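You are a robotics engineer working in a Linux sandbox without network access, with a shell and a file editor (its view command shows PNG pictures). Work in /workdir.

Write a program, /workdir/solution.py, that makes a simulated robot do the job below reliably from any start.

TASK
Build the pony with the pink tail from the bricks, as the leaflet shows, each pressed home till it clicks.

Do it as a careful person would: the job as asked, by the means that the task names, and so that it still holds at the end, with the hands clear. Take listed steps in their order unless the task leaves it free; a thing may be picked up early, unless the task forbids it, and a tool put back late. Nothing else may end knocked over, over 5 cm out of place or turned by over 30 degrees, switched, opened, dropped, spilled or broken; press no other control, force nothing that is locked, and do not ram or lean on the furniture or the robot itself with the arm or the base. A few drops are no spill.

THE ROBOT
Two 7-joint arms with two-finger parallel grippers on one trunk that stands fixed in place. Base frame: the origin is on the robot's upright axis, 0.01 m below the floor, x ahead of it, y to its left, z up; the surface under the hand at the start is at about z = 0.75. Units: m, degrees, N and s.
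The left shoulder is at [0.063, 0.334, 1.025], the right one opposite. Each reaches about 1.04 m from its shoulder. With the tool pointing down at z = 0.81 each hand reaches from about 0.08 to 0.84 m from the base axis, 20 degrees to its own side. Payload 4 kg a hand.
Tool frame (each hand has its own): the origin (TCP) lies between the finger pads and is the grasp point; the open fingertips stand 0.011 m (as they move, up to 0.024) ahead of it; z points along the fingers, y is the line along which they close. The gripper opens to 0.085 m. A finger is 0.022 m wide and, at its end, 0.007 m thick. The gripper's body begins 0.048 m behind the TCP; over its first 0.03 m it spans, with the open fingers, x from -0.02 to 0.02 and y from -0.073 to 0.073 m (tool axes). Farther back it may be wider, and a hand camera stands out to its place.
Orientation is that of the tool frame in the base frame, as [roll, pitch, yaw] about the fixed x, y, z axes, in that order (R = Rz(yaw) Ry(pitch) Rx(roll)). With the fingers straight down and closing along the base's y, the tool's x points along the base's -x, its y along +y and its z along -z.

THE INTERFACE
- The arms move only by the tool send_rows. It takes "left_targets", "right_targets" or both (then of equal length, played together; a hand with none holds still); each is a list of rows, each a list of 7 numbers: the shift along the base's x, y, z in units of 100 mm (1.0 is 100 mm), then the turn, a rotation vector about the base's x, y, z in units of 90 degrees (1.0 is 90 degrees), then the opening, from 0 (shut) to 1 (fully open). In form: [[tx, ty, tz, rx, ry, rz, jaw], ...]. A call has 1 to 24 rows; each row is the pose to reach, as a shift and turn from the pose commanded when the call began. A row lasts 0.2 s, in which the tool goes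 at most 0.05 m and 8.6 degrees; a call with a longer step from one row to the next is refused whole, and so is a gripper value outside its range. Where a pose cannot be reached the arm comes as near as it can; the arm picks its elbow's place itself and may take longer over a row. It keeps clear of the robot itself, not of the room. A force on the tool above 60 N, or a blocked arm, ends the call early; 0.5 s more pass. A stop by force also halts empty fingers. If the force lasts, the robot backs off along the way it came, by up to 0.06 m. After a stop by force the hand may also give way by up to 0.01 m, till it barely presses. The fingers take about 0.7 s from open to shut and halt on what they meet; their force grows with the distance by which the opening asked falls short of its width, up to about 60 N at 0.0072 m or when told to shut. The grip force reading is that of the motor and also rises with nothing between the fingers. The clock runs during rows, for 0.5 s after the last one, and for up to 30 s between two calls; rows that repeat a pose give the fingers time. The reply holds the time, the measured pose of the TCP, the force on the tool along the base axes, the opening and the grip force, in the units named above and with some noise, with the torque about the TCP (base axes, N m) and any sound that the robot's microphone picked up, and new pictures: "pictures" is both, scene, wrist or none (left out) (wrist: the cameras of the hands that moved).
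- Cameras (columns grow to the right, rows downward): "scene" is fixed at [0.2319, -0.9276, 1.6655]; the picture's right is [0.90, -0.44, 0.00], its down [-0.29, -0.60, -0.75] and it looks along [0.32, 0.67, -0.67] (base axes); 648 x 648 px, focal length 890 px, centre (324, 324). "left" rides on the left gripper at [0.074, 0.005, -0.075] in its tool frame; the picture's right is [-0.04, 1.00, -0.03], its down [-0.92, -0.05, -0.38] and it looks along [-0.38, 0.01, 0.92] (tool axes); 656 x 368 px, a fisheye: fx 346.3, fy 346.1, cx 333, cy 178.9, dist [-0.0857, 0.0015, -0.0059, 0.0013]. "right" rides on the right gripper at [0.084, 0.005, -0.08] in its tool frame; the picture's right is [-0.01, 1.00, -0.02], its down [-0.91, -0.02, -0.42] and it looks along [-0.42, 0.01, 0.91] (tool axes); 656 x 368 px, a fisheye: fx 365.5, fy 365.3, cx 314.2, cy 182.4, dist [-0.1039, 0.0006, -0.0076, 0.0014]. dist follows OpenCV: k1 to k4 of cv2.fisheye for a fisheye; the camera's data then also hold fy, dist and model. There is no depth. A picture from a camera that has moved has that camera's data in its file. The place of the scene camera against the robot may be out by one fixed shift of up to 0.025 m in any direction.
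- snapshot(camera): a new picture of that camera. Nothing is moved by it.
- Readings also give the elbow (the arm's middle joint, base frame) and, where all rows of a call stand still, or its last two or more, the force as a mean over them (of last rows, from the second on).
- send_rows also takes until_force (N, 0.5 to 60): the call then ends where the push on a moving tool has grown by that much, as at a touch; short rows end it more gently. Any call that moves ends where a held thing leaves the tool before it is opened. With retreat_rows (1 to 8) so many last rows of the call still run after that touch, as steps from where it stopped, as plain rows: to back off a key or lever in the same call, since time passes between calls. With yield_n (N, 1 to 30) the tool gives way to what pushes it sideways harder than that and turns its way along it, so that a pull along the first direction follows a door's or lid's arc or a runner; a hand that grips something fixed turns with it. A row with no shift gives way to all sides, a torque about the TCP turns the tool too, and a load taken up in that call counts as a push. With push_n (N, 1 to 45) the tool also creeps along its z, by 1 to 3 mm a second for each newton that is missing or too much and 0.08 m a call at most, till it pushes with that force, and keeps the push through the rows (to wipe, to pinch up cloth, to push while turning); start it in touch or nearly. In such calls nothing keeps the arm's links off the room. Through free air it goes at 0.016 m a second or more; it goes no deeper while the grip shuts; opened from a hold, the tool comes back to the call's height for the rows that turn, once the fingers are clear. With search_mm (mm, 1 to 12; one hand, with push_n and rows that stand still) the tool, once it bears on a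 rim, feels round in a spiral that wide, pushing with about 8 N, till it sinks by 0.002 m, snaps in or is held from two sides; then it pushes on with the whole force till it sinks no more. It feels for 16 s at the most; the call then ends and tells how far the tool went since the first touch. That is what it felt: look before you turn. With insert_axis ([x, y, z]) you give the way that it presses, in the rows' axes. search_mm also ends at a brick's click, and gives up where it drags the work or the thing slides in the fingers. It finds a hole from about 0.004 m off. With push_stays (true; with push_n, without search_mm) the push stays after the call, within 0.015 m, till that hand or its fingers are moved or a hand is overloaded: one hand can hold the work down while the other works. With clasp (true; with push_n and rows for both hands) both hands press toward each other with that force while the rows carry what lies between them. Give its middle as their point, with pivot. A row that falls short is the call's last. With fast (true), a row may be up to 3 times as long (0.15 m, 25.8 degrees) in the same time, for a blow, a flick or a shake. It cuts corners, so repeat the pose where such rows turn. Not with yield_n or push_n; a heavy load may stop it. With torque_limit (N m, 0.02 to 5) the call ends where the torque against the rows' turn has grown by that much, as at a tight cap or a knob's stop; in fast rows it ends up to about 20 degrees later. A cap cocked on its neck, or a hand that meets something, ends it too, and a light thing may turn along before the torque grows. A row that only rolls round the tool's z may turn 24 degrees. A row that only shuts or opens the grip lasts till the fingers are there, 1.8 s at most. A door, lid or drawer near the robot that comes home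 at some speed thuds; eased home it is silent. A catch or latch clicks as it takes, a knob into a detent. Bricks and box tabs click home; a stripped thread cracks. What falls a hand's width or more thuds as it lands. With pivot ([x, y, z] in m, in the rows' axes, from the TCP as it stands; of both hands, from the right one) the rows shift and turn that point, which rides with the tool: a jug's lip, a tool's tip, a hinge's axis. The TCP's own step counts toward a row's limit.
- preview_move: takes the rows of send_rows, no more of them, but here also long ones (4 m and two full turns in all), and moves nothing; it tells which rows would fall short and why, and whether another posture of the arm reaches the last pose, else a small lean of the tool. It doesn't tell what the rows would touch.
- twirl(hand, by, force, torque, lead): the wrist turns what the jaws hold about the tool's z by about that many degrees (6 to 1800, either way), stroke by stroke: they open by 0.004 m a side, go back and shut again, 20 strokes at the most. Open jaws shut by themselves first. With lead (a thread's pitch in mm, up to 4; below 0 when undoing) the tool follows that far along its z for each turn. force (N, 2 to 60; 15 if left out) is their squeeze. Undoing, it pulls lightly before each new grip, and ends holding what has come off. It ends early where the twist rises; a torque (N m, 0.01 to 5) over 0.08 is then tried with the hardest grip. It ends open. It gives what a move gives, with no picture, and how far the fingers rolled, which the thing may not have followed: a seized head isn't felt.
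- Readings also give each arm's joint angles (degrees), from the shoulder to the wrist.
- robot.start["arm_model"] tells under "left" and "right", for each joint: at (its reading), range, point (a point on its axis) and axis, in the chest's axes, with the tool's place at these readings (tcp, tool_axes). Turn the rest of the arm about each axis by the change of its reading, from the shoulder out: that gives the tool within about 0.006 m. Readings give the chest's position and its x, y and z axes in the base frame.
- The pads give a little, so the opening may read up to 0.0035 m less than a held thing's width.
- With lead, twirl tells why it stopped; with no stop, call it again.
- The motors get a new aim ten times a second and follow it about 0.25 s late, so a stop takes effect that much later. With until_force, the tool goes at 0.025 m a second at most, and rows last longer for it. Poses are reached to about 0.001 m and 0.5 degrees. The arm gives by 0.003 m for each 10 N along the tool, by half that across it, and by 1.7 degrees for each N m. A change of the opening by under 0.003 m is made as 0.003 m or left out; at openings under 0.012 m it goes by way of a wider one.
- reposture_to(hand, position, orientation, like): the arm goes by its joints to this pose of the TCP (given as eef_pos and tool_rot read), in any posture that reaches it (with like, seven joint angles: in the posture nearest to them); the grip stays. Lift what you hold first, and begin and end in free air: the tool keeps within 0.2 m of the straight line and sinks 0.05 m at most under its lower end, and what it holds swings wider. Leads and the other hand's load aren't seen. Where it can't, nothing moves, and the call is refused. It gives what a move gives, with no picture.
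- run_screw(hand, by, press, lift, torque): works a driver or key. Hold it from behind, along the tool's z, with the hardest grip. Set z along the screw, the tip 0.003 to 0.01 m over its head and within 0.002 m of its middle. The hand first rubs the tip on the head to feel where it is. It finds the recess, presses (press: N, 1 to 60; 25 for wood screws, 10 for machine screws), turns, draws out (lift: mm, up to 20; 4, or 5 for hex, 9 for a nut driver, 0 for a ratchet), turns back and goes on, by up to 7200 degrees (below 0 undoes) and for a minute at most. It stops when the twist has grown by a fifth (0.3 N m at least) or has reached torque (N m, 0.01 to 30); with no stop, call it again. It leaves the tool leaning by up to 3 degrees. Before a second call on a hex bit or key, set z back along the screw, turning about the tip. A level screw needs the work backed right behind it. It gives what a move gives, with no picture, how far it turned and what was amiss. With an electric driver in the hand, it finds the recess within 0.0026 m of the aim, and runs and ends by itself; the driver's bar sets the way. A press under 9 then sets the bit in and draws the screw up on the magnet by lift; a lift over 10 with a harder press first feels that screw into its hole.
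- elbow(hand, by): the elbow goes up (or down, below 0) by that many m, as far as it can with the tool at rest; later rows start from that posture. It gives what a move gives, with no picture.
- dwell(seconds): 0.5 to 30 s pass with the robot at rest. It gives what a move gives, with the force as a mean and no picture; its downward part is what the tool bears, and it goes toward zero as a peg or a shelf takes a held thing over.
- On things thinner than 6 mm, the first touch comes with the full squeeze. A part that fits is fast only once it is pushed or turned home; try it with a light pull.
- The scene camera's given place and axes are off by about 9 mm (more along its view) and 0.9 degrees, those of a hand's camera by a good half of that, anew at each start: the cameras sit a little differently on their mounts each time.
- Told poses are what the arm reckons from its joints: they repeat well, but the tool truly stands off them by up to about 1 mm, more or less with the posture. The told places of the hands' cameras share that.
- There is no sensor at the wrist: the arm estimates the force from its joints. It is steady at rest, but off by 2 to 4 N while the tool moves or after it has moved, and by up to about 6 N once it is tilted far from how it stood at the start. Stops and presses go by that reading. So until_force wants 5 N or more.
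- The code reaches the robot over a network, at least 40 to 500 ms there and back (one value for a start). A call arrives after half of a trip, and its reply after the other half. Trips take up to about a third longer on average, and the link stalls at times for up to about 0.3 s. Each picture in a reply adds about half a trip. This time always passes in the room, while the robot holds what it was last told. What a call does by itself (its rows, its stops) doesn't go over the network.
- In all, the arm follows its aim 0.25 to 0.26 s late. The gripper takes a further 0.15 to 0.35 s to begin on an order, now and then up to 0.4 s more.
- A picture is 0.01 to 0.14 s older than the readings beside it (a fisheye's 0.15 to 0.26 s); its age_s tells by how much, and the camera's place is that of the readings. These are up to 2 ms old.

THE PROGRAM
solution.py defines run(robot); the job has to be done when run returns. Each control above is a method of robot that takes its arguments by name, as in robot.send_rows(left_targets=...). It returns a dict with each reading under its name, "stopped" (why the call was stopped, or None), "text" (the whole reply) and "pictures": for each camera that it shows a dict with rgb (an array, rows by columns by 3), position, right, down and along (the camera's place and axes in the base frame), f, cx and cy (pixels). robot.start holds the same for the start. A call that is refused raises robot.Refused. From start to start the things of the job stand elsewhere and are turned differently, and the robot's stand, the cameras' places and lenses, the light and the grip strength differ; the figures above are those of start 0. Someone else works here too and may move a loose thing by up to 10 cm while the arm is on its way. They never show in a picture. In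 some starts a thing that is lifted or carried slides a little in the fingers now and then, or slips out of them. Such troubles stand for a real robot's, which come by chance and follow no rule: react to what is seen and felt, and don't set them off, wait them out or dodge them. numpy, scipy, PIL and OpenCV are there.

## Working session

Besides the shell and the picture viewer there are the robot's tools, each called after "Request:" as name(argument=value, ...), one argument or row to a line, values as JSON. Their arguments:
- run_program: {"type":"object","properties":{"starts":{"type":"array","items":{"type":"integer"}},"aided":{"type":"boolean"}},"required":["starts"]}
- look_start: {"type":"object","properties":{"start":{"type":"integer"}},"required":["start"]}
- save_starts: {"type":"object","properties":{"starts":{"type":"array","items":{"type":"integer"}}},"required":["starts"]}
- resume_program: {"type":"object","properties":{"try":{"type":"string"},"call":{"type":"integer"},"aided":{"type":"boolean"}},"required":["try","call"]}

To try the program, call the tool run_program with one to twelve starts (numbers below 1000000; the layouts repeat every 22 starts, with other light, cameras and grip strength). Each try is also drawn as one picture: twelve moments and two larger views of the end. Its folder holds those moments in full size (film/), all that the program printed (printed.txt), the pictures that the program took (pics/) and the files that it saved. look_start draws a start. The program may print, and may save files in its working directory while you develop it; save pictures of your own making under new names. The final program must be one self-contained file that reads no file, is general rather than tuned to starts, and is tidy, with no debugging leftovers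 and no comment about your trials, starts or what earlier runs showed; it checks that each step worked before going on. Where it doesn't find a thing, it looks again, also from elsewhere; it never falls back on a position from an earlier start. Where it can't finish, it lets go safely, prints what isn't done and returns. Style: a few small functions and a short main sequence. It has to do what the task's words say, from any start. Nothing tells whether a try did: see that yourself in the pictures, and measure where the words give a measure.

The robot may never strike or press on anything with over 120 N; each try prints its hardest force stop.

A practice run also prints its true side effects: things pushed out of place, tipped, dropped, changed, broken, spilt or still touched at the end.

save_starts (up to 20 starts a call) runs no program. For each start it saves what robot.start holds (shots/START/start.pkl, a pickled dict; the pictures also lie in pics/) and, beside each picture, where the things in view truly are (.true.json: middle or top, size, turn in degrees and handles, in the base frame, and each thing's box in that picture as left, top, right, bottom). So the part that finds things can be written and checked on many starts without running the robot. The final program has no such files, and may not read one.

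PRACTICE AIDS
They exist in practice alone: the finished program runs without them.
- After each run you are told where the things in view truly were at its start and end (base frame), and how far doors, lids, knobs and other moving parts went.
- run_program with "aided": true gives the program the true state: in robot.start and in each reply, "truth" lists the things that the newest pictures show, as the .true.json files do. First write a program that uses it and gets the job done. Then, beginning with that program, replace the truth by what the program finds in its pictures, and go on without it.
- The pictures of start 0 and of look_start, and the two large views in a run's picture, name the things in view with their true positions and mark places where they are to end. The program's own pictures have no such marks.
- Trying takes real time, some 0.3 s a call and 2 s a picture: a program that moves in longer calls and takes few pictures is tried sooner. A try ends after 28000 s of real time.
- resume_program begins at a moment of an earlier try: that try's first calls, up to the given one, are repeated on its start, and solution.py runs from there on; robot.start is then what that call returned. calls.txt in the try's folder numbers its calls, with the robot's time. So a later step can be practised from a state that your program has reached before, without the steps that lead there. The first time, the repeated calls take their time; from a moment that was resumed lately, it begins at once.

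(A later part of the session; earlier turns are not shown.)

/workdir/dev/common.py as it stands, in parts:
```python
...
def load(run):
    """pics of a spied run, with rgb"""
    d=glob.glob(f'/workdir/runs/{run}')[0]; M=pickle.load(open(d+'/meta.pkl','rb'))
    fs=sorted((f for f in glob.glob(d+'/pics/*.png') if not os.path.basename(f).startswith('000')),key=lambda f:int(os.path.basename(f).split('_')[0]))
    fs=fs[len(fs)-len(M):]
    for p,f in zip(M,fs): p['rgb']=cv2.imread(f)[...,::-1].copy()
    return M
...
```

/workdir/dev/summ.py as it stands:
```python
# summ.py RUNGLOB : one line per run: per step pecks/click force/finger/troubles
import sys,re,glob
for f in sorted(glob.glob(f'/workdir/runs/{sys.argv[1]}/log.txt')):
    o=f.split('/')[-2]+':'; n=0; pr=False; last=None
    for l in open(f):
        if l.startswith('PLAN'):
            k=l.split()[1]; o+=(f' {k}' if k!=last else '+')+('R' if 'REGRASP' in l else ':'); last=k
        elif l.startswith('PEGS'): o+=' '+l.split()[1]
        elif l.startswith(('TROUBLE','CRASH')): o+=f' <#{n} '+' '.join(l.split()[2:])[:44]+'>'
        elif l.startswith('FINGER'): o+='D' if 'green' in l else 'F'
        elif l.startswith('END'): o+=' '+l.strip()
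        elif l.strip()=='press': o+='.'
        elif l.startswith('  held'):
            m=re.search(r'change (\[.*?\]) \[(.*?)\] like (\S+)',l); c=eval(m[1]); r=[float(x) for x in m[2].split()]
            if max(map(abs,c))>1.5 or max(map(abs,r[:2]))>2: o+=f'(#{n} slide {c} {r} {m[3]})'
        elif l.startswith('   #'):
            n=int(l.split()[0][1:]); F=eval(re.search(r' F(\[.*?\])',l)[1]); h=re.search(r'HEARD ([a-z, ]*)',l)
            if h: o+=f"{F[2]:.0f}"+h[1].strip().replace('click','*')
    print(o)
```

Request:
run_program(
  starts=[17,28,29,30,31,32,34,35,36,37,38,39],
  aided=true,
)

```text
start 17: the program ran to its end; ended at 457 s after 226 calls; force stops 0; side effects: pony was dropped, not set down; picture: runs/024_start17/film.png
truly, at the start (base frame, m): green base plate middle [0.726, -0.054, 0.744], turned -102.0 degrees; purple two-by-two brick middle [0.9, 0.167, 0.75], turned 104.0 degrees; purple two-by-two brick middle [0.655, -0.158, 0.75], turned 96.0 degrees; pink round brick middle [0.708, -0.172, 0.75], turned 85.0 degrees; white two-by-two brick middle [0.763, -0.337, 0.75], turned -124.0 degrees; white two-by-two brick middle [0.677, -0.325, 0.75], turned -70.0 degrees; pink round brick middle [0.671, -0.239, 0.75], turned 135.0 degrees; white two-by-six brick middle [0.64, 0.169, 0.75], turned 73.0 degrees; pink two-by-two sloped brick middle [0.72, -0.247, 0.75], turned -101.0 degrees; white two-by-two sloped brick middle [0.542, 0.123, 0.75], turned -94.0 degrees; teal two-by-two building plate middle [0.696, 0.287, 0.744], turned 83.0 degrees; white two-by-two brick middle [0.542, 0.01, 0.75], turned 111.0 degrees; yellow two-by-two building tile middle [0.726, 0.211, 0.742], turned -108.0 degrees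; white two-by-two brick middle [0.582, -0.225, 0.75], turned 138.0 degrees; white two-by-three brick middle [0.529, -0.181, 0.75], turned -91.0 degrees; pink two-by-two sloped brick middle [0.844, 0.305, 0.75], turned -65.0 degrees
truly, at the end (base frame, m): green base plate middle [0.726, -0.054, 0.744], turned -102.0 degrees; purple two-by-two brick middle [0.9, 0.167, 0.75], turned 104.0 degrees; purple two-by-two brick middle [0.684, -0.083, 0.761], turned 97.0 degrees; pink round brick middle [0.736, -0.007, 0.757], turned 78.0 degrees; white two-by-two brick middle [0.763, -0.337, 0.75], turned -124.0 degrees; white two-by-two brick middle [0.677, -0.325, 0.75], turned -70.0 degrees; pink round brick middle [0.706, -0.026, 0.761], turned 180.0 degrees; white two-by-six brick middle [0.64, 0.169, 0.75], turned 73.0 degrees; pink two-by-two sloped brick middle [0.72, -0.247, 0.75], turned -101.0 degrees; white two-by-two sloped brick middle [0.542, 0.123, 0.75], turned -94.0 degrees; teal two-by-two building plate middle [0.696, 0.287, 0.744], turned 83.0 degrees; white two-by-two brick middle [0.654, 0.069, 0.75], turned 105.0 degrees; yellow two-by-two building tile middle [0.726, 0.211, 0.742], turned -108.0 degrees; white two-by-two brick middle [0.582, -0.225, 0.75], turned 138.0 degrees; white two-by-three brick middle [0.529, -0.181, 0.75], turned -91.0 degrees; pink two-by-two sloped brick middle [0.844, 0.305, 0.75], turned -65.0 degrees

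start 28: the program ran to its end; ended at 609 s after 284 calls; force stops 0; side effects: pony on the floor; pony was dropped, not set down; picture: runs/024_start28/film.png
truly, at the start (base frame, m): green base plate middle [0.708, -0.112, 0.743], turned -62.0 degrees; purple two-by-two brick middle [0.653, -0.246, 0.749], turned 78.0 degrees; purple two-by-two brick middle [0.677, 0.03, 0.749], turned 77.0 degrees; pink round brick middle [0.613, -0.311, 0.749], turned 76.0 degrees; white two-by-two brick middle [0.738, -0.403, 0.749], turned -85.0 degrees; white two-by-two brick middle [0.895, 0.191, 0.749], turned -90.0 degrees; pink round brick middle [0.605, -0.19, 0.749], turned 105.0 degrees; white two-by-six brick middle [0.577, 0.036, 0.749], turned 115.0 degrees; pink two-by-two sloped brick middle [0.614, -0.378, 0.749], turned -81.0 degrees; white two-by-two sloped brick middle [0.764, 0.056, 0.749], turned -134.0 degrees; teal two-by-two building plate middle [0.666, 0.136, 0.743], turned 71.0 degrees; white two-by-two brick middle [0.697, -0.307, 0.749], turned 116.0 degrees; yellow two-by-two building tile middle [0.777, 0.181, 0.741], turned -122.0 degrees; white two-by-two brick middle [0.724, 0.235, 0.749], turned 88.0 degrees; white two-by-three brick middle [0.548, -0.172, 0.749], turned -111.0 degrees; pink two-by-two sloped brick middle [0.74, -0.273, 0.749], turned -97.0 degrees
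truly, at the end (base frame, m): green base plate middle [0.706, -0.111, 0.743], turned -62.0 degrees; purple two-by-two brick middle [0.728, -0.153, 0.756], turned 118.0 degrees; purple two-by-two brick middle [0.698, -0.097, 0.756], turned 28.0 degrees; pink round brick middle [0.683, -0.068, 0.756], turned 118.0 degrees; white two-by-two brick middle [0.738, -0.403, 0.749], turned -85.0 degrees; white two-by-two brick middle [0.895, 0.191, 0.749], turned -90.0 degrees; pink round brick middle [0.683, -0.068, 0.775], turned 118.0 degrees; white two-by-six brick middle [0.577, 0.036, 0.749], turned 115.0 degrees; pink two-by-two sloped brick middle [0.586, -0.139, 0.744], turned -150.0 degrees; white two-by-two sloped brick middle [0.764, 0.056, 0.749], turned -134.0 degrees; teal two-by-two building plate middle [0.685, -0.145, 0.754], turned 90.0 degrees; white two-by-two brick middle [0.697, -0.307, 0.749], turned 116.0 degrees; yellow two-by-two building tile middle [0.777, 0.181, 0.741], turned -122.0 degrees; white two-by-three brick middle [0.548, -0.172, 0.749], turned -111.0 degrees; pink two-by-two sloped brick middle [0.74, -0.273, 0.749], turned -97.0 degrees; yellow round brick middle [0.676, 0.217, 0.749], turned -110.0 degrees
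the left hand didn't get to its goal

start 29: the program ran to its end; ended at 497 s after 235 calls; force stops 0; side effects: none; picture: runs/024_start29/film.png
truly, at the start (base frame, m): green base plate middle [0.674, -0.045, 0.745], turned -98.0 degrees; purple two-by-two brick middle [0.843, 0.193, 0.751], turned 40.0 degrees; purple two-by-two brick middle [0.538, -0.281, 0.751], turned 120.0 degrees; pink round brick middle [0.591, 0.207, 0.751], turned 82.0 degrees; white two-by-two brick middle [0.69, -0.306, 0.751], turned -58.0 degrees; white two-by-two brick middle [0.769, 0.153, 0.751], turned -62.0 degrees; pink round brick middle [0.711, 0.261, 0.751], turned 100.0 degrees; white two-by-six brick middle [0.656, 0.158, 0.751], turned 94.0 degrees; pink two-by-two sloped brick middle [0.559, 0.132, 0.751], turned -93.0 degrees; white two-by-two sloped brick middle [0.741, -0.253, 0.751], turned -96.0 degrees; teal two-by-two building plate middle [0.712, 0.137, 0.745], turned 75.0 degrees; white two-by-two brick middle [0.744, -0.379, 0.751], turned 70.0 degrees; yellow two-by-two building tile middle [0.717, 0.205, 0.743], turned -91.0 degrees; white two-by-two brick middle [0.599, -0.303, 0.751], turned 98.0 degrees; white two-by-three brick middle [0.586, -0.14, 0.751], turned -84.0 degrees; pink two-by-two sloped brick middle [0.777, -0.12, 0.751], turned -104.0 degrees
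truly, at the end (base frame, m): green base plate middle [0.675, -0.045, 0.745], turned -98.0 degrees; purple two-by-two brick middle [0.843, 0.193, 0.751], turned 40.0 degrees; purple two-by-two brick middle [0.667, -0.045, 0.762], turned 90.0 degrees; pink round brick middle [0.681, 0.002, 0.758], turned 82.0 degrees; white two-by-two brick middle [0.69, -0.306, 0.751], turned -58.0 degrees; white two-by-two brick middle [0.769, 0.153, 0.751], turned -62.0 degrees; pink round brick middle [0.645, -0.091, 0.762], turned 179.0 degrees; white two-by-six brick middle [0.656, 0.158, 0.751], turned 94.0 degrees; pink two-by-two sloped brick middle [0.559, 0.132, 0.751], turned -93.0 degrees; white two-by-two sloped brick middle [0.741, -0.253, 0.751], turned -96.0 degrees; teal two-by-two building plate middle [0.712, 0.137, 0.745], turned 75.0 degrees; white two-by-two brick middle [0.744, -0.379, 0.751], turned 70.0 degrees; yellow two-by-two building tile middle [0.717, 0.205, 0.743], turned -91.0 degrees; white two-by-two brick middle [0.657, -0.073, 0.785], turned 89.0 degrees; white two-by-three brick middle [0.586, -0.14, 0.751], turned -84.0 degrees; pink two-by-two sloped brick middle [0.777, -0.12, 0.751], turned -104.0 degrees

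start 30: the program ran to its end; ended at 1083 s after 517 calls; force stops 0; side effects: pony on the floor; pony was dropped, not set down; picture: runs/024_start30/film.png
truly, at the start (base frame, m): green base plate middle [0.639, -0.031, 0.748], turned -88.0 degrees; purple two-by-two brick middle [0.735, -0.159, 0.755], turned 82.0 degrees; purple two-by-two brick middle [0.774, 0.211, 0.755], turned 81.0 degrees; pink round brick middle [0.764, -0.221, 0.755], turned 90.0 degrees; white two-by-two brick middle [0.694, 0.107, 0.755], turned -80.0 degrees; white two-by-two brick middle [0.763, 0.316, 0.755], turned -90.0 degrees; pink round brick middle [0.829, -0.185, 0.755], turned 83.0 degrees; white two-by-six brick middle [0.604, 0.206, 0.755], turned 96.0 degrees; pink two-by-two sloped brick middle [0.849, -0.275, 0.755], turned -88.0 degrees; white two-by-two sloped brick middle [0.696, -0.353, 0.755], turned -57.0 degrees; teal two-by-two building plate middle [0.792, 0.135, 0.748], turned 75.0 degrees; white two-by-two brick middle [0.819, 0.043, 0.755], turned 82.0 degrees; yellow two-by-two building tile middle [0.514, 0.189, 0.746], turned -85.0 degrees; white two-by-two brick middle [0.604, -0.231, 0.755], turned 99.0 degrees; white two-by-three brick middle [0.541, -0.22, 0.755], turned -81.0 degrees; pink two-by-two sloped brick middle [0.691, 0.299, 0.755], turned -96.0 degrees
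truly, at the end (base frame, m): green base plate middle [0.638, -0.027, 0.748], turned -87.0 degrees; purple two-by-two brick middle [0.641, -0.075, 0.761], turned 93.0 degrees; purple two-by-two brick middle [0.637, -0.011, 0.761], turned 3.0 degrees; pink round brick middle [0.636, 0.021, 0.78], turned -177.0 degrees; white two-by-two brick middle [0.641, -0.074, 0.819], turned -87.0 degrees; white two-by-two brick middle [0.637, -0.011, 0.78], turned -177.0 degrees; pink round brick middle [0.636, 0.021, 0.761], turned 93.0 degrees; white two-by-six brick middle [0.639, -0.043, 0.799], turned 93.0 degrees; pink two-by-two sloped brick middle [0.641, -0.074, 0.876], turned 93.0 degrees; white two-by-two sloped brick middle [0.637, -0.011, 0.819], turned 93.0 degrees; teal two-by-two building plate middle [0.639, -0.043, 0.812], turned 3.0 degrees; white two-by-two brick middle [0.641, -0.074, 0.838], turned 93.0 degrees; yellow two-by-two building tile middle [0.639, -0.043, 0.816], turned -177.0 degrees; white two-by-two brick middle [0.641, -0.075, 0.78], turned 93.0 degrees; white two-by-three brick middle [0.641, -0.082, 0.857], turned -87.0 degrees; pink two-by-two sloped brick middle [0.636, 0.021, 0.799], turned 93.0 degrees

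start 31: the program ran to its end; ended at 752 s after 393 calls; force stops 0; side effects: none; picture: runs/024_start31/film.png
truly, at the start (base frame, m): green base plate middle [0.667, -0.073, 0.75], turned -95.0 degrees; purple two-by-two brick middle [0.795, 0.212, 0.756], turned 133.0 degrees; purple two-by-two brick middle [0.534, 0.254, 0.756], turned 57.0 degrees; pink round brick middle [0.723, -0.29, 0.756], turned 93.0 degrees; white two-by-two brick middle [0.787, 0.117, 0.756], turned -99.0 degrees; white two-by-two brick middle [0.719, -0.239, 0.756], turned -89.0 degrees; pink round brick middle [0.641, -0.247, 0.756], turned 112.0 degrees; white two-by-six brick middle [0.624, 0.153, 0.756], turned 114.0 degrees; pink two-by-two sloped brick middle [0.758, 0.291, 0.756], turned -68.0 degrees; white two-by-two sloped brick middle [0.535, 0.11, 0.756], turned -105.0 degrees; teal two-by-two building plate middle [0.713, 0.212, 0.75], turned 119.0 degrees; white two-by-two brick middle [0.545, -0.264, 0.756], turned 92.0 degrees; yellow two-by-two building tile middle [0.656, 0.257, 0.748], turned -65.0 degrees; white two-by-two brick middle [0.602, 0.05, 0.756], turned 120.0 degrees; white two-by-three brick middle [0.548, -0.333, 0.756], turned -2.0 degrees; pink two-by-two sloped brick middle [0.771, -0.235, 0.756], turned -87.0 degrees
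truly, at the end (base frame, m): green base plate middle [0.671, -0.072, 0.75], turned -96.0 degrees; purple two-by-two brick middle [0.673, -0.056, 0.763], turned 84.0 degrees; purple two-by-two brick middle [0.666, -0.12, 0.763], turned 84.0 degrees; pink round brick middle [0.676, -0.024, 0.763], turned -6.0 degrees; white two-by-two brick middle [0.666, -0.12, 0.782], turned -96.0 degrees; white two-by-two brick middle [0.673, -0.056, 0.782], turned -6.0 degrees; pink round brick middle [0.676, -0.024, 0.782], turned 173.0 degrees; white two-by-six brick middle [0.669, -0.088, 0.801], turned 84.0 degrees; pink two-by-two sloped brick middle [0.676, -0.024, 0.801], turned 83.0 degrees; white two-by-two sloped brick middle [0.527, 0.0, 0.756], turned -135.0 degrees; teal two-by-two building plate middle [0.502, -0.065, 0.75], turned 152.0 degrees; white two-by-two brick middle [0.545, -0.264, 0.756], turned 92.0 degrees; yellow two-by-two building tile middle [0.668, -0.033, 0.816], turned -90.0 degrees; white two-by-two brick middle [0.602, 0.05, 0.756], turned 120.0 degrees; white two-by-three brick middle [0.548, -0.333, 0.756], turned -2.0 degrees; pink two-by-two sloped brick middle [0.771, -0.235, 0.756], turned -87.0 degrees

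start 32: the program ran to its end; ended at 508 s after 225 calls; force stops 0; side effects: none; picture: runs/024_start32/film.png
truly, at the start (base frame, m): green base plate middle [0.687, 0.034, 0.753], turned -55.0 degrees; purple two-by-two brick middle [0.707, -0.248, 0.76], turned 113.0 degrees; purple two-by-two brick middle [0.603, 0.219, 0.76], turned 93.0 degrees; pink round brick middle [0.887, 0.333, 0.76], turned 100.0 degrees; white two-by-two brick middle [0.67, 0.395, 0.76], turned -107.0 degrees; white two-by-two brick middle [0.553, 0.348, 0.76], turned -111.0 degrees; pink round brick middle [0.602, -0.234, 0.76], turned 96.0 degrees; white two-by-six brick middle [0.755, 0.215, 0.76], turned 83.0 degrees; pink two-by-two sloped brick middle [0.77, -0.167, 0.76], turned -75.0 degrees; white two-by-two sloped brick middle [0.667, 0.17, 0.76], turned -39.0 degrees; teal two-by-two building plate middle [0.687, 0.241, 0.753], turned 137.0 degrees; white two-by-two brick middle [0.577, -0.031, 0.76], turned 111.0 degrees; yellow two-by-two building tile middle [0.745, 0.377, 0.751], turned -108.0 degrees; white two-by-two brick middle [0.63, 0.284, 0.76], turned 74.0 degrees; white two-by-three brick middle [0.67, -0.183, 0.76], turned 172.0 degrees; pink two-by-two sloped brick middle [0.588, -0.176, 0.76], turned -114.0 degrees
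truly, at the end (base frame, m):

start 34: the program ran to its end; ended at 447 s after 209 calls; force stops 0; side effects: pony was dropped, not set down; picture: runs/024_start34/film.png
truly, at the start (base frame, m): green base plate middle [0.683, 0.028, 0.751], turned -64.0 degrees; purple two-by-two brick middle [0.667, -0.251, 0.757], turned 103.0 degrees; purple two-by-two brick middle [0.566, -0.199, 0.757], turned 81.0 degrees; pink round brick middle [0.804, -0.132, 0.757], turned 88.0 degrees; white two-by-two brick middle [0.761, -0.299, 0.757], turned -86.0 degrees; white two-by-two brick middle [0.752, -0.111, 0.757], turned -94.0 degrees; pink round brick middle [0.678, -0.115, 0.757], turned 69.0 degrees; white two-by-six brick middle [0.638, 0.201, 0.757], turned 108.0 degrees; pink two-by-two sloped brick middle [0.627, -0.302, 0.757], turned -103.0 degrees; white two-by-two sloped brick middle [0.91, 0.266, 0.757], turned -95.0 degrees; teal two-by-two building plate middle [0.746, 0.183, 0.751], turned 140.0 degrees; white two-by-two brick middle [0.539, 0.233, 0.757], turned 74.0 degrees; yellow two-by-two building tile middle [0.622, 0.306, 0.749], turned -72.0 degrees; white two-by-two brick middle [0.779, 0.1, 0.757], turned 113.0 degrees; white two-by-three brick middle [0.694, 0.3, 0.757], turned 79.0 degrees; pink two-by-two sloped brick middle [0.857, 0.159, 0.757], turned -44.0 degrees
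truly, at the end (base frame, m): green base plate middle [0.683, 0.028, 0.751], turned -64.0 degrees; purple two-by-two brick middle [0.667, -0.251, 0.757], turned 103.0 degrees; purple two-by-two brick middle [0.645, 0.041, 0.768], turned 88.0 degrees; pink round brick middle [0.694, -0.009, 0.768], turned 92.0 degrees; white two-by-two brick middle [0.761, -0.299, 0.757], turned -86.0 degrees; white two-by-two brick middle [0.636, 0.081, 0.768], turned -90.0 degrees; pink round brick middle [0.678, -0.115, 0.757], turned 69.0 degrees; white two-by-six brick middle [0.638, 0.201, 0.757], turned 108.0 degrees; pink two-by-two sloped brick middle [0.627, -0.302, 0.757], turned -103.0 degrees; white two-by-two sloped brick middle [0.91, 0.266, 0.757], turned -95.0 degrees; teal two-by-two building plate middle [0.746, 0.183, 0.751], turned 140.0 degrees; white two-by-two brick middle [0.539, 0.233, 0.757], turned 74.0 degrees; yellow two-by-two building tile middle [0.622, 0.306, 0.749], turned -72.0 degrees; white two-by-two brick middle [0.779, 0.1, 0.757], turned 113.0 degrees; white two-by-three brick middle [0.694, 0.3, 0.757], turned 79.0 degrees; pink two-by-two sloped brick middle [0.857, 0.159, 0.757], turned -44.0 degrees

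start 35: the program ran to its end; ended at 631 s after 315 calls; force stops 0; side effects: none; picture: runs/024_start35/film.png
truly, at the start (base frame, m): green base plate middle [0.718, 0.051, 0.741], turned -107.0 degrees; purple two-by-two brick middle [0.738, -0.242, 0.748], turned 68.0 degrees; purple two-by-two brick middle [0.54, -0.082, 0.748], turned 140.0 degrees; pink round brick middle [0.548, -0.219, 0.748], turned 101.0 degrees; white two-by-two brick middle [0.572, 0.21, 0.748], turned -91.0 degrees; white two-by-two brick middle [0.523, 0.244, 0.748], turned -81.0 degrees; pink round brick middle [0.65, -0.188, 0.748], turned 90.0 degrees; white two-by-six brick middle [0.641, 0.192, 0.748], turned 106.0 degrees; pink two-by-two sloped brick middle [0.77, 0.211, 0.748], turned -63.0 degrees; white two-by-two sloped brick middle [0.798, 0.343, 0.748], turned -105.0 degrees; teal two-by-two building plate middle [0.705, 0.221, 0.741], turned 96.0 degrees; white two-by-two brick middle [0.617, -0.041, 0.748], turned 123.0 degrees; yellow two-by-two building tile middle [0.596, 0.336, 0.739], turned -86.0 degrees; white two-by-two brick middle [0.72, 0.329, 0.748], turned 96.0 degrees; white two-by-three brick middle [0.601, 0.094, 0.748], turned -66.0 degrees; pink two-by-two sloped brick middle [0.638, -0.278, 0.748], turned -45.0 degrees
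truly, at the end (base frame, m): green base plate middle [0.718, 0.052, 0.741], turned -106.0 degrees; purple two-by-two brick middle [0.704, 0.006, 0.754], turned 74.0 degrees; purple two-by-two brick middle [0.722, 0.067, 0.754], turned 164.0 degrees; pink round brick middle [0.731, 0.098, 0.754], turned 164.0 degrees; white two-by-two brick middle [0.704, 0.006, 0.773], turned -106.0 degrees; white two-by-two brick middle [0.523, 0.244, 0.748], turned -81.0 degrees; pink round brick middle [0.731, 0.098, 0.773], turned 164.0 degrees; white two-by-six brick middle [0.694, 0.043, 0.763], turned 159.0 degrees; pink two-by-two sloped brick middle [0.77, 0.211, 0.748], turned -63.0 degrees; white two-by-two sloped brick middle [0.798, 0.343, 0.748], turned -105.0 degrees; teal two-by-two building plate middle [0.588, 0.049, 0.741], turned 55.0 degrees; white two-by-two brick middle [0.722, 0.067, 0.774], turned 164.0 degrees; yellow two-by-two building tile middle [0.596, 0.336, 0.739], turned -86.0 degrees; white two-by-two brick middle [0.72, 0.329, 0.748], turned 96.0 degrees; white two-by-three brick middle [0.594, 0.099, 0.748], turned -65.0 degrees; pink two-by-two sloped brick middle [0.637, 0.078, 0.743], turned 158.0 degrees

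start 36: the program ran to its end; ended at 474 s after 238 calls; force stops 0; side effects: pony was dropped, not set down; picture: runs/024_start36/film.png
truly, at the start (base frame, m): green base plate middle [0.708, -0.04, 0.745], turned -84.0 degrees; purple two-by-two brick middle [0.742, -0.282, 0.751], turned 76.0 degrees; purple two-by-two brick middle [0.776, 0.141, 0.751], turned 116.0 degrees; pink round brick middle [0.846, 0.251, 0.751], turned 116.0 degrees; white two-by-two brick middle [0.605, 0.265, 0.751], turned -49.0 degrees; white two-by-two brick middle [0.81, 0.048, 0.751], turned -79.0 degrees; pink round brick middle [0.854, 0.153, 0.751], turned 107.0 degrees; white two-by-six brick middle [0.625, 0.127, 0.751], turned 86.0 degrees; pink two-by-two sloped brick middle [0.572, -0.111, 0.751], turned -114.0 degrees; white two-by-two sloped brick middle [0.691, -0.394, 0.751], turned -91.0 degrees; teal two-by-two building plate middle [0.784, 0.259, 0.745], turned 107.0 degrees; white two-by-two brick middle [0.823, -0.331, 0.751], turned 57.0 degrees; yellow two-by-two building tile middle [0.728, 0.107, 0.743], turned -87.0 degrees; white two-by-two brick middle [0.56, -0.286, 0.751], turned 109.0 degrees; white two-by-three brick middle [0.573, -0.358, 0.751], turned 33.0 degrees; pink two-by-two sloped brick middle [0.535, -0.167, 0.751], turned -102.0 degrees
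truly, at the end (base frame, m): green base plate middle [0.708, -0.04, 0.745], turned -84.0 degrees; purple two-by-two brick middle [0.703, -0.026, 0.762], turned 89.0 degrees; purple two-by-two brick middle [0.776, 0.141, 0.751], turned 116.0 degrees; pink round brick middle [0.703, 0.007, 0.758], turned 96.0 degrees; white two-by-two brick middle [0.698, -0.062, 0.762], turned -2.0 degrees; white two-by-two brick middle [0.81, 0.048, 0.751], turned -79.0 degrees; pink round brick middle [0.598, -0.101, 0.757], turned 105.0 degrees; white two-by-six brick middle [0.625, 0.127, 0.751], turned 86.0 degrees; pink two-by-two sloped brick middle [0.566, -0.111, 0.751], turned -114.0 degrees; white two-by-two sloped brick middle [0.691, -0.394, 0.751], turned -91.0 degrees; teal two-by-two building plate middle [0.784, 0.259, 0.745], turned 107.0 degrees; white two-by-two brick middle [0.823, -0.331, 0.751], turned 57.0 degrees; yellow two-by-two building tile middle [0.728, 0.107, 0.743], turned -87.0 degrees; white two-by-two brick middle [0.56, -0.286, 0.751], turned 109.0 degrees; white two-by-three brick middle [0.573, -0.358, 0.751], turned 33.0 degrees; pink two-by-two sloped brick middle [0.535, -0.167, 0.751], turned -102.0 degrees

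start 37: the program ran to its end; ended at 1003 s after 458 calls; force stops 0; side effects: pony on the floor; pony was dropped, not set down; picture: runs/024_start37/film.png
truly, at the start (base frame, m): green base plate middle [0.687, -0.152, 0.744], turned -134.0 degrees; purple two-by-two brick middle [0.607, -0.283, 0.751], turned 98.0 degrees; purple two-by-two brick middle [0.61, 0.222, 0.751], turned 71.0 degrees; pink round brick middle [0.774, -0.338, 0.751], turned 103.0 degrees; white two-by-two brick middle [0.68, -0.362, 0.751], turned -69.0 degrees; white two-by-two brick middle [0.506, -0.343, 0.751], turned -117.0 degrees; pink round brick middle [0.679, -0.019, 0.751], turned 46.0 degrees; white two-by-six brick middle [0.531, 0.066, 0.751], turned 86.0 degrees; pink two-by-two sloped brick middle [0.656, 0.096, 0.751], turned -72.0 degrees; white two-by-two sloped brick middle [0.766, 0.058, 0.751], turned -101.0 degrees; teal two-by-two building plate middle [0.681, 0.222, 0.744], turned 72.0 degrees; white two-by-two brick middle [0.649, 0.153, 0.751], turned 89.0 degrees; yellow two-by-two building tile middle [0.718, 0.149, 0.742], turned -93.0 degrees; white two-by-two brick middle [0.525, -0.402, 0.751], turned 98.0 degrees; white two-by-three brick middle [0.725, -0.284, 0.751], turned 160.0 degrees; pink two-by-two sloped brick middle [0.599, -0.353, 0.751], turned -117.0 degrees
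truly, at the end (base frame, m): green base plate middle [0.681, -0.154, 0.744], turned -132.0 degrees; purple two-by-two brick middle [0.649, -0.189, 0.757], turned 138.0 degrees; purple two-by-two brick middle [0.692, -0.142, 0.757], turned 48.0 degrees; pink round brick middle [0.713, -0.118, 0.776], turned 138.0 degrees; white two-by-two brick middle [0.692, -0.142, 0.776], turned -42.0 degrees; white two-by-two brick middle [0.649, -0.189, 0.776], turned -42.0 degrees; pink round brick middle [0.713, -0.118, 0.757], turned 48.0 degrees; white two-by-six brick middle [0.67, -0.166, 0.795], turned 48.0 degrees; pink two-by-two sloped brick middle [0.177, 0.85, 0.005], turned 46.0 degrees; white two-by-two sloped brick middle [0.692, -0.142, 0.815], turned 48.0 degrees; teal two-by-two building plate middle [0.67, -0.166, 0.808], turned 48.0 degrees; white two-by-two brick middle [0.649, 0.153, 0.751], turned 89.0 degrees; yellow two-by-two building tile middle [0.643, -0.135, 0.753], turned -90.0 degrees; white two-by-two brick middle [0.78, 0.181, 0.751], turned 0.0 degrees; white two-by-three brick middle [0.725, -0.284, 0.751], turned 160.0 degrees; pink two-by-two sloped brick middle [0.713, -0.118, 0.795], turned 48.0 degrees
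Trying again: the white 2x6 brick slipped out of the fingers.

start 38: the program ran to its end; ended at 1063 s after 536 calls; force stops 0; side effects: pony on the floor; pony was dropped, not set down; picture: runs/024_start38/film.png
truly, at the start (base frame, m): green base plate middle [0.738, -0.086, 0.736], turned -99.0 degrees; purple two-by-two brick middle [0.65, -0.227, 0.742], turned 100.0 degrees; purple two-by-two brick middle [0.567, -0.372, 0.742], turned 110.0 degrees; pink round brick middle [0.814, -0.342, 0.742], turned 109.0 degrees; white two-by-two brick middle [0.609, 0.21, 0.742], turned -117.0 degrees; white two-by-two brick middle [0.608, -0.304, 0.742], turned -84.0 degrees; pink round brick middle [0.539, -0.231, 0.742], turned 65.0 degrees; white two-by-six brick middle [0.594, -0.013, 0.742], turned 76.0 degrees; pink two-by-two sloped brick middle [0.833, 0.179, 0.742], turned -79.0 degrees; white two-by-two sloped brick middle [0.738, -0.317, 0.742], turned -93.0 degrees; teal two-by-two building plate middle [0.721, 0.154, 0.736], turned 61.0 degrees; white two-by-two brick middle [0.744, 0.222, 0.742], turned 75.0 degrees; yellow two-by-two building tile middle [0.696, 0.24, 0.734], turned -118.0 degrees; white two-by-two brick middle [0.637, -0.157, 0.742], turned 80.0 degrees; white two-by-three brick middle [0.73, -0.214, 0.742], turned -108.0 degrees; pink two-by-two sloped brick middle [0.777, 0.098, 0.742], turned -80.0 degrees
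truly, at the end (base frame, m): green base plate middle [0.737, -0.083, 0.736], turned -99.0 degrees; purple two-by-two brick middle [0.74, -0.068, 0.748], turned 171.0 degrees; purple two-by-two brick middle [0.73, -0.131, 0.748], turned 171.0 degrees; pink round brick middle [0.745, -0.036, 0.768], turned 171.0 degrees; white two-by-two brick middle [0.73, -0.131, 0.806], turned -99.0 degrees; white two-by-two brick middle [0.73, -0.131, 0.768], turned -99.0 degrees; pink round brick middle [0.745, -0.036, 0.748], turned 81.0 degrees; white two-by-six brick middle [0.735, -0.099, 0.787], turned 81.0 degrees; pink two-by-two sloped brick middle [0.73, -0.131, 0.864], turned 81.0 degrees; white two-by-two sloped brick middle [0.74, -0.068, 0.806], turned 81.0 degrees; teal two-by-two building plate middle [0.735, -0.099, 0.8], turned 81.0 degrees; white two-by-two brick middle [0.73, -0.131, 0.825], turned 81.0 degrees; yellow two-by-two building tile middle [0.735, -0.099, 0.805], turned -99.0 degrees; white two-by-two brick middle [0.74, -0.068, 0.768], turned 171.0 degrees; white two-by-three brick middle [0.729, -0.139, 0.845], turned -99.0 degrees; pink two-by-two sloped brick middle [0.745, -0.036, 0.787], turned 81.0 degrees
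Trying again: no finger gets at the yellow tile.
the left hand didn't get to its goal

start 39: the program ran to its end; ended at 1457 s after 627 calls; force stops 0; side effects: pony on the floor; pony on the floor; picture: runs/024_start39/film.png
truly, at the start (base frame, m): green base plate middle [0.726, -0.054, 0.744], turned -102.0 degrees; purple two-by-two brick middle [0.9, 0.167, 0.75], turned 104.0 degrees; purple two-by-two brick middle [0.655, -0.158, 0.75], turned 96.0 degrees; pink round brick middle [0.708, -0.172, 0.75], turned 85.0 degrees; white two-by-two brick middle [0.763, -0.337, 0.75], turned -124.0 degrees; white two-by-two brick middle [0.677, -0.325, 0.75], turned -70.0 degrees; pink round brick middle [0.671, -0.239, 0.75], turned 135.0 degrees; white two-by-six brick middle [0.64, 0.169, 0.75], turned 73.0 degrees; pink two-by-two sloped brick middle [0.72, -0.247, 0.75], turned -101.0 degrees; white two-by-two sloped brick middle [0.542, 0.123, 0.75], turned -94.0 degrees; teal two-by-two building plate middle [0.696, 0.287, 0.744], turned 83.0 degrees; white two-by-two brick middle [0.542, 0.009, 0.75], turned 111.0 degrees; yellow two-by-two building tile middle [0.726, 0.211, 0.742], turned -108.0 degrees; white two-by-two brick middle [0.582, -0.226, 0.75], turned 138.0 degrees; white two-by-three brick middle [0.529, -0.181, 0.75], turned -91.0 degrees; pink two-by-two sloped brick middle [0.844, 0.305, 0.75], turned -65.0 degrees
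truly, at the end (base frame, m): green base plate middle [0.586, -0.001, 0.744], turned -112.0 degrees; purple two-by-two brick middle [0.568, -0.046, 0.757], turned 158.0 degrees; purple two-by-two brick middle [0.592, 0.013, 0.757], turned 158.0 degrees; pink round brick middle [0.604, 0.043, 0.757], turned 68.0 degrees; white two-by-two brick middle [0.568, -0.046, 0.814], turned -22.0 degrees; white two-by-two brick middle [0.568, -0.046, 0.776], turned -112.0 degrees; pink round brick middle [0.604, 0.043, 0.776], turned 158.0 degrees; white two-by-six brick middle [0.58, -0.016, 0.795], turned 68.0 degrees; pink two-by-two sloped brick middle [0.604, 0.043, 0.795], turned 68.0 degrees; white two-by-two sloped brick middle [0.592, 0.013, 0.814], turned 68.0 degrees; teal two-by-two building plate middle [0.58, -0.016, 0.808], turned 68.0 degrees; white two-by-two brick middle [0.592, 0.013, 0.776], turned 158.0 degrees; yellow two-by-two building tile middle [0.58, -0.016, 0.812], turned 158.0 degrees; white two-by-two brick middle [0.568, -0.046, 0.833], turned 158.0 degrees; white two-by-three brick middle [0.405, 0.217, 0.014], turned 118.0 degrees; pink two-by-two sloped brick middle [0.273, -0.371, 0.005], turned -169.0 degrees
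Trying again: the purple 2x2 brick lies differently.
Trying again: no hand gets at the white slope.
Trying again: no hand gets at the white slope.
Trying again: no hand gets at the white slope.
Trying again: no hand gets at the white slope.
Trying again: no hand gets at the white slope.
```

```bash
cd /workdir; python dev/summ.py '024_*' | cut -c1-900; grep -nE 'PLAN|FIND|TROUBLE|CRASH|FINGER|thud' runs/024_start39/log.txt | cut -c1-260
```

```text
024_start17: ryybr 0:.11* END 745 s 84 pics
024_start28: yyrbr 0:.8* 1:.8* 2:.8* 3:.9* <#139 left hand didn't get to its goal> <#140 left hand didn't get to its goal>0thud, thud END 905 s 93 pics
024_start29: bryyr 0:.16* END 772 s 84 pics
024_start30: byyrr 0:.11* 1:.14* 2:.11* 3:.13* 4:.18* 5:.18* 6:.13* 7:.34* 8:.17* 9:.16* 10:.14* 11:.11* 12:.20* 13:..12* 14R+:..18* 15:..8* 16:..11*-0thud-2thud-0thud, thud END 1208 s 119 pics
024_start31: rbyry 0:.14* 1:.20* 2:.16* 3:.12* 4:...13* 5:.15* 6R+:.18* 7:.35*-0thud END 1023 s 108 pics
024_start32: rybyr 0:.9* END 715 s 84 pics
024_start34: rybry END 629 s 81 pics
024_start35: yrryb 0:.7* 1:.6* 2:.11* 3:.10* 4:.5* 5:.13* END 906 s 99 pics
024_start36: rbryy 0:.12* END 634 s 84 pics
024_start37: yrbry 0:.8* 1:.10* 2:.11* 3:.10* 4:.10* 5:.11* 6:.9* 7: <#188 white 2x6 brick slipped out of the fingers>+:.18* 8:.14* 9R+:.12*-0thud-1thud-1thud, thud END 1193 s 134 pics
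024_start38: rybry 0:.15* 1:.10* 2:.9* 3:.9* 4:.14* 5:.13* 6R+:.14* 7:.32* 8:.17* 9:.15* 10:.18* 11:..13* 12:. <#332 finger gets at the yellow tile> 13:.17* 14R+:.16*-0thud <#439 left hand didn't get to its goal> <#440 left hand didn't get to its goal>1thud, thud1thud END 1305 s 129 pics
024_start39: ryybr 0:.6* 1:.9* 2R+: <#108 purple 2x2 brick lies differently>+:.3* 3:.9* 4:.10* 5:.9* 6R+:.11* 7:.16* 8:.10*DDDDD <#293 hand gets at the white slope> <#306 hand gets at the white slope> <#319 hand gets at the white slope> <#332 hand gets at the white slope> <#345 hand gets at the white slope> 9:.6* 10:..11* 11:.8* 12:.5*1thud-0thud, thud-1thud-1thud END 1749 s 180 pics
78:FIND effort 0 12 views 439 s 20 of 20 
79:PLAN 0 pink round brick | right  az-5 tilt26 reach0.533 cost1.6 at[707.0, -172.0, 738.0] up1.00 -> right  az-12 tilt26 reach0.643 cost2.8 at[736.0, -8.0, 745.0] up1.00 final 0 s
104:PLAN 1 purple 2x2 brick | right  az6 tilt34 reach0.441 cost1.4 at[654.0, -157.0, 738.0] up1.00 -> right  az78 tilt34 reach0.639 cost2.6 at[729.0, -39.0, 745.0] up1.00 final 0 s
129:PLAN 2 purple 2x2 brick | left pinch az-45 tilt50 reach0.665 cost22.6 at[900.0, 168.0, 738.0] up1.00 -> left down az-30 tilt50 reach0.504 cost2.6 at[770.0, 296.0, 738.0] up1.00 REGRASP 0 s
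142:PLAN 2 purple 2x2 brick | left  az30 tilt34 reach0.565 cost0.8 at[770.0, 296.0, 738.0] up1.00 -> left  az-12 tilt34 reach0.620 cost2.4 at[715.0, -101.0, 745.0] up1.00 final 0 s
145:TROUBLE the purple 2x2 brick lies differently
160:FIND effort 1 4 views 27 s 1 of 1 ['white slope [817.0, 57.0, 738.0] [ 0.  1. -0.] 0.47']
161:PLAN 2 purple 2x2 brick | left  az-30 tilt34 reach0.544 cost0.9 at[759.0, 303.0, 738.0] up1.00 -> left  az-12 tilt34 reach0.619 cost2.4 at[714.0, -101.0, 745.0] up1.00 final 0 s
186:PLAN 3 pink round brick | right  az46 tilt34 reach0.482 cost2.2 at[670.0, -239.0, 738.0] up1.00 -> right  az78 tilt34 reach0.652 cost1.6 at[735.0, -7.0, 764.0] up1.00 final 0 s
213:PLAN 4 white 2x2 brick | right  az20 tilt26 reach0.455 cost0.4 at[541.0, 9.0, 738.0] up1.00 -> right  az78 tilt26 reach0.656 cost1.6 at[728.0, -39.0, 764.0] up1.00 final 0 s
238:PLAN 5 white 2x2 brick | right  az21 tilt18 reach0.522 cost0.3 at[676.0, -325.0, 738.0] up1.00 -> right  az-12 tilt18 reach0.612 cost1.3 at[714.0, -101.0, 764.0] up1.00 final 0 s
263:PLAN 6 pink slope | right  az79 tilt18 reach0.637 cost0.7 at[718.0, -246.0, 738.0] up1.00 -> right down az-90 tilt18 reach0.578 cost1.5 at[626.0, -307.0, 738.0] up1.00 REGRASP 2 s
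275:PLAN 6 pink slope | right  az90 tilt26 reach0.575 cost1.6 at[626.0, -307.0, 738.0] up1.00 -> right  az78 tilt26 reach0.672 cost1.8 at[733.0, -7.0, 783.0] up1.00 final 0 s
301:PLAN 7 white 2x6 brick | right  az72 tilt26 reach0.649 cost0.5 at[640.0, 169.0, 738.0] up1.00 -> right  az78 tilt26 reach0.644 cost1.1 at[720.0, -69.0, 783.0] up1.00 final 0 s
328:PLAN 8 teal plate | left  az-7 tilt34 reach0.456 cost0.8 at[695.0, 287.0, 738.0] up1.00 -> left  az-12 tilt34 reach0.609 cost3.2 at[720.0, -69.0, 802.0] up1.00 final 0 s
356:NOPLAN
363:FINGER green plate right touch az-12 tilt58 reach0.481 cost4.8 at[685.0, -77.0, 738.0] up1.00
369:NOPLAN
374:FINGER green plate right touch az-23 tilt58 reach0.537 cost5.0 at[665.0, -40.0, 738.0] up1.00
380:NOPLAN
385:FINGER green plate right touch az-26 tilt58 reach0.545 cost5.2 at[635.0, -28.0, 738.0] up1.00
391:NOPLAN
398:FINGER green plate left touch az-18 tilt34 reach0.482 cost2.3 at[602.0, -30.0, 738.0] up1.00
404:NOPLAN
411:FINGER green plate right touch az-30 tilt58 reach0.568 cost5.5 at[589.0, 8.0, 738.0] up1.00
417:NOPLAN
418:TROUBLE no hand gets at the white slope
433:NOPLAN
434:TROUBLE no hand gets at the white slope
449:FIND effort 1 4 views 6 s 1 of 1 ['white 2x2 brick [541.0, 123.0, 738.0] [ 0. -0.  1.] 0.49']
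450:NOPLAN
451:TROUBLE no hand gets at the white slope
466:FIND effort 1 4 views 5 s 1 of 1 ['white 2x2 brick [540.0, 122.0, 738.0] [-1. -0.  0.] 0.48']
467:NOPLAN
468:TROUBLE no hand gets at the white slope
483:NOPLAN
484:TROUBLE no hand gets at the white slope
499:FIND effort 1 4 views 5 s 0 of 1 []
536:FIND effort 2 20 views 211 s 2 of 2 ['white 2x2 brick [762.0, -337.0, 738.0] [ 0. -0.  1.] 0.70', 'white slope [541.0, 124.0, 738.0] [ 0. -0.  1.] 0.69']
537:PLAN 9 white slope | left  az-93 tilt10 reach0.508 cost1.0 at[541.0, 124.0, 738.0] up1.00 -> left  az68 tilt10 reach0.640 cost2.6 at[591.0, 12.0, 802.0] up1.00 final 0 s
565:PLAN 10 white 2x2 brick | right  az-34 tilt18 reach0.619 cost0.3 at[762.0, -337.0, 738.0] up1.00 -> right  az68 tilt18 reach0.516 cost1.0 at[567.0, -47.0, 802.0] up1.00 final 0 s
602:PLAN 11 white 2x2 brick | left  az-41 tilt26 reach0.622 cost0.5 at[581.0, -225.0, 738.0] up1.00 -> left  az-22 tilt26 reach0.509 cost1.1 at[568.0, -48.0, 822.0] up1.00 final 0 s
629:PLAN 12 yellow tile | left  az-19 tilt18 reach0.579 cost0.9 at[725.0, 210.0, 738.0] up1.00 -> left  az-112 tilt18 reach0.620 cost2.1 at[579.0, -18.0, 809.0] up1.00 final 0 s
663:   #480 t1152.8 send r {} p[541.0, -13.7, 904.9] F[-0.6, 0.9, 0.8] w0.0579 j[36, 34, -6, 89, 21, 45, -53] ez1.37 HEARD thud 
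714:   #530 t1254.8 send l {} p[530.3, -51.1, 904.6] F[2.3, 0.7, -0.5] w0.0419 j[98, 61, 79, 102, -61, 33, -3] ez1.22 HEARD thud, thud 
715:   #531 t1259.2 send l {} p[500.4, 450.4, 999.7] F[1.5, 1.6, -1.3] w0.0419 j[38, 21, 78, 111, -43, 53, 59] ez1.42 HEARD thud 
767:   #582 t1365.3 send l {} p[562.2, 24.8, 904.8] F[2.5, -1.1, -1.4] w0.0259 j[42, 35, 8, 87, 8, 43, -41] ez1.37 HEARD thud 
```

```bash
cd /workdir && sed -n '/^PLAN 12/,/^PLAN 13/p' runs/024_start38/log.txt | cut -c1-200; python dev/summ.py '02[04]_*' | grep -oE ' 12:[^ ]*' | tr '\n' ' '; python dev/summ.py '016_*' | grep -oE ' 12:[^ ]*' | tr '\n' ' '; python dev/summ.py '0[12][046]_*' | grep -oE ' [0-9]+[R+]*:[^ ]*F[^ ]*' | tr '\n' ' '; python - <<'E'
import pickle
M=pickle.load(open('/workdir/runs/024_start38/meta.pkl','rb'))
for p in M[-3:]+[q for q in M if 300<q['n']<345]:
    print(p['n'],[(t['name'][:12],t['foot_top_z']) for t in p['truth'] if 'tile' in t['name'] or 'teal' in t['name']])
print(M[-5]['truth'][0])
E
```

```text
PLAN 12 yellow tile | right  az62 tilt34 reach0.688 cost2.2 at[695.0, 239.0, 731.0] up1.00 -> right  az81 tilt34 reach0.650 cost3.9 at[735.0, -100.0, 801.0] up1.00 final 0 s
   #311 t638.4 send l {} p[500.4, 449.6, 999.9] F[2.2, 0.3, 1.0] w0.0413 j[-8, 10, 15, 110, -16, 41, 32] ez1.44  
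   #312 t640.8 repo l {} p[500.3, 450.0, 1000.0] F[1.7, 0.0, 0.3] w0.0413 j[-38, 11, -20, 109, -5, 40, 22] ez1.44  
   #313 t646.5 send r {} p[675.8, 202.4, 820.9] F[1.2, -0.9, -4.4] w0.046 j[24, 66, -30, 53, 18, 34, 20] ez1.20  
   #314 t647.5 send r {'pictures': 'wrist'} p[675.9, 202.3, 820.9] F[1.1, -0.9, -4.4] w0.046 j[24, 66, -30, 53, 18, 34, 20] ez1.20  
   #315 t648.5 send r {} p[684.6, 217.2, 798.4] F[1.1, -1.4, 0.2] w0.046 j[26, 70, -30, 48, 18, 35, 21] ez1.17  
   #316 t650.9 send r {'until_force': 12} p[693.2, 236.3, 757.1] F[1.7, -1.1, -1.9] w0.046 j[28, 77, -30, 40, 18, 36, 23] ez1.13  
   #317 t652.7 send r {} p[693.4, 235.9, 756.9] F[1.3, -1.2, -1.8] w0.0316 j[28, 77, -30, 40, 18, 36, 23] ez1.12  
   #318 t655.2 send r {} p[676.9, 203.9, 821.5] F[0.9, -0.9, -3.4] w0.0316 j[24, 67, -32, 52, 20, 35, 20] ez1.19  
   #319 t658.6 send r {} p[734.9, -105.6, 872.6] F[0.8, -2.0, -3.2] w0.0316 j[-12, 67, -51, 52, 16, 60, 66] ez1.19  
   #320 t659.6 send r {'pictures': 'wrist'} p[734.7, -105.2, 872.5] F[0.7, -2.0, -3.0] w0.0316 j[-12, 67, -51, 52, 16, 60, 66] ez1.19  
  held [-9.9, 0.5, 25.0] change [0.2, 0.5, 0.2] [ 0.1 -0.  -0.1] like 0.84
  base [738.3, -82.5, 730.7] -98.60 change [0.3, 1.3, 0.1] sup 0.69 seen 0.28
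  seat 734.5 -103.9 827.2
   #321 t661.9 send r {'until_force': 10} p[734.8, -101.6, 844.5] F[1.4, 0.1, -4.4] w0.0316 j[-12, 69, -51, 53, 16, 57, 67] ez1.18  
   #322 t662.9 send r {'pictures': 'wrist'} p[735.1, -101.7, 845.0] F[1.3, -0.1, -4.5] w0.0316 j[-12, 69, -51, 53, 16, 57, 67] ez1.18  
  held [-9.7, 0.2, 25.0] change [0.2, -0.3, -0.0] [ 0. -0. -0.] like 0.82
  base [738.4, -82.5, 730.7] -98.61 change [0.1, 0.0, 0.2] sup 0.76 seen 0.24
  seat 734.9 -104.2 827.1
   #323 t665.8 send r {} p[735.0, -103.8, 835.6] F[-3.1, 0.3, 6.8] w0.0316 j[-12, 70, -51, 54, 17, 56, 67] ez1.17  
  press
   #324 t666.9 send r {} p[734.9, -103.9, 834.6] F[-2.3, -0.1, 11.3] w0.0316 j[-13, 70, -51, 54, 16, 56, 67] ez1.17  
   #325 t667.9 send r {} p[734.9, -103.8, 832.6] F[-2.0, -2.0, 13.5] w0.0316 j[-12, 70, -50, 53, 16, 57, 67] ez1.17  
   #326 t668.9 send r {} p[734.8, -104.0, 830.8] F[-1.3, -1.5, 15.9] w0.0316 j[-12, 70, -50, 54, 17, 56, 67] ez1.17  
   #327 t669.9 send r {} p[734.9, -104.2, 830.3] F[-0.3, -1.5, 18.8] w0.0316 j[-12, 70, -50, 54, 16, 56, 67] ez1.17  
   #328 t671.0 send r {} p[734.6, -104.2, 830.1] F[-0.1, -1.1, 22.9] w0.0316 j[-12, 70, -50, 54, 16, 56, 68] ez1.17  
   #329 t672.0 send r {} p[734.9, -104.2, 829.2] F[0.7, -0.6, 26.3] w0.0316 j[-12, 70, -50, 54, 16, 56, 68] ez1.17  
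   #330 t674.1 send r {} p[734.9, -104.4, 828.7] F[-1.1, -2.1, -0.9] w0.0316 j[-12, 70, -50, 54, 16, 56, 68] ez1.17  
  pressed
   #331 t675.7 send r {} p[734.8, -104.3, 828.7] F[-1.6, -2.1, -1.5] w0.0406 j[-12, 70, -50, 54, 16, 56, 68] ez1.17  
   #332 t677.5 send r {} p[734.7, -104.1, 873.9] F[0.0, -0.4, -2.0] w0.0406 j[-12, 67, -51, 52, 15, 60, 66] ez1.19  
TROUBLE no finger gets at the yellow tile
PLAN 13 white 2x3 brick | right  az73 tilt26 reach0.625 cost0.7 at[730.0, -213.0, 731.0] up1.00 -> right  az81 tilt26 reach0.659 cost2.0 at[730.0, -138.0, 833.0] up1.00 final 0 s
 12:.10*  12:.12*  12:..F.18*  12:.14*  12:.12*  12:(#323  12:(#316  12:.15*  12:.F.12*  12:.29*  12:.20*  12:.  12:.5*1thud-0thud,  12:.13*  12:.13*  12:.(#341  12:.8*  12:.28*  12:..25*  12:.18*  12:  9:.F.20*  12:..F.18*  12:.F.12* 529 [('teal two-by-', [0.794, 0.805]), ('yellow two-b', [0.802, 0.809])]
531 [('teal two-by-', [0.794, 0.805]), ('yellow two-b', [0.802, 0.809])]
533 [('teal two-by-', [0.794, 0.805]), ('yellow two-b', [0.802, 0.809])]
302 [('teal two-by-', [0.794, 0.805]), ('yellow two-b', [0.73, 0.737])]
314 [('teal two-by-', [0.794, 0.805]), ('yellow two-b', [0.73, 0.737])]
320 [('teal two-by-', [0.794, 0.805]), ('yellow two-b', [0.846, 0.852])]
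322 [('teal two-by-', [0.794, 0.805]), ('yellow two-b', [0.819, 0.825])]
334 [('teal two-by-', [0.794, 0.805]), ('yellow two-b', [0.802, 0.809])]
340 [('teal two-by-', [0.794, 0.805]), ('yellow two-b', [0.802, 0.809])]
342 [('teal two-by-', [0.794, 0.805]), ('yellow two-b', [0.802, 0.809])]
{'name': 'green base plate', 'centre': [0.737, -0.083, 0.736], 'size': [0.16, 0.096, 0.011], 'yaw': -99.0, 'tilt': 0, 'foot_top_z': [0.73, 0.741]}
```

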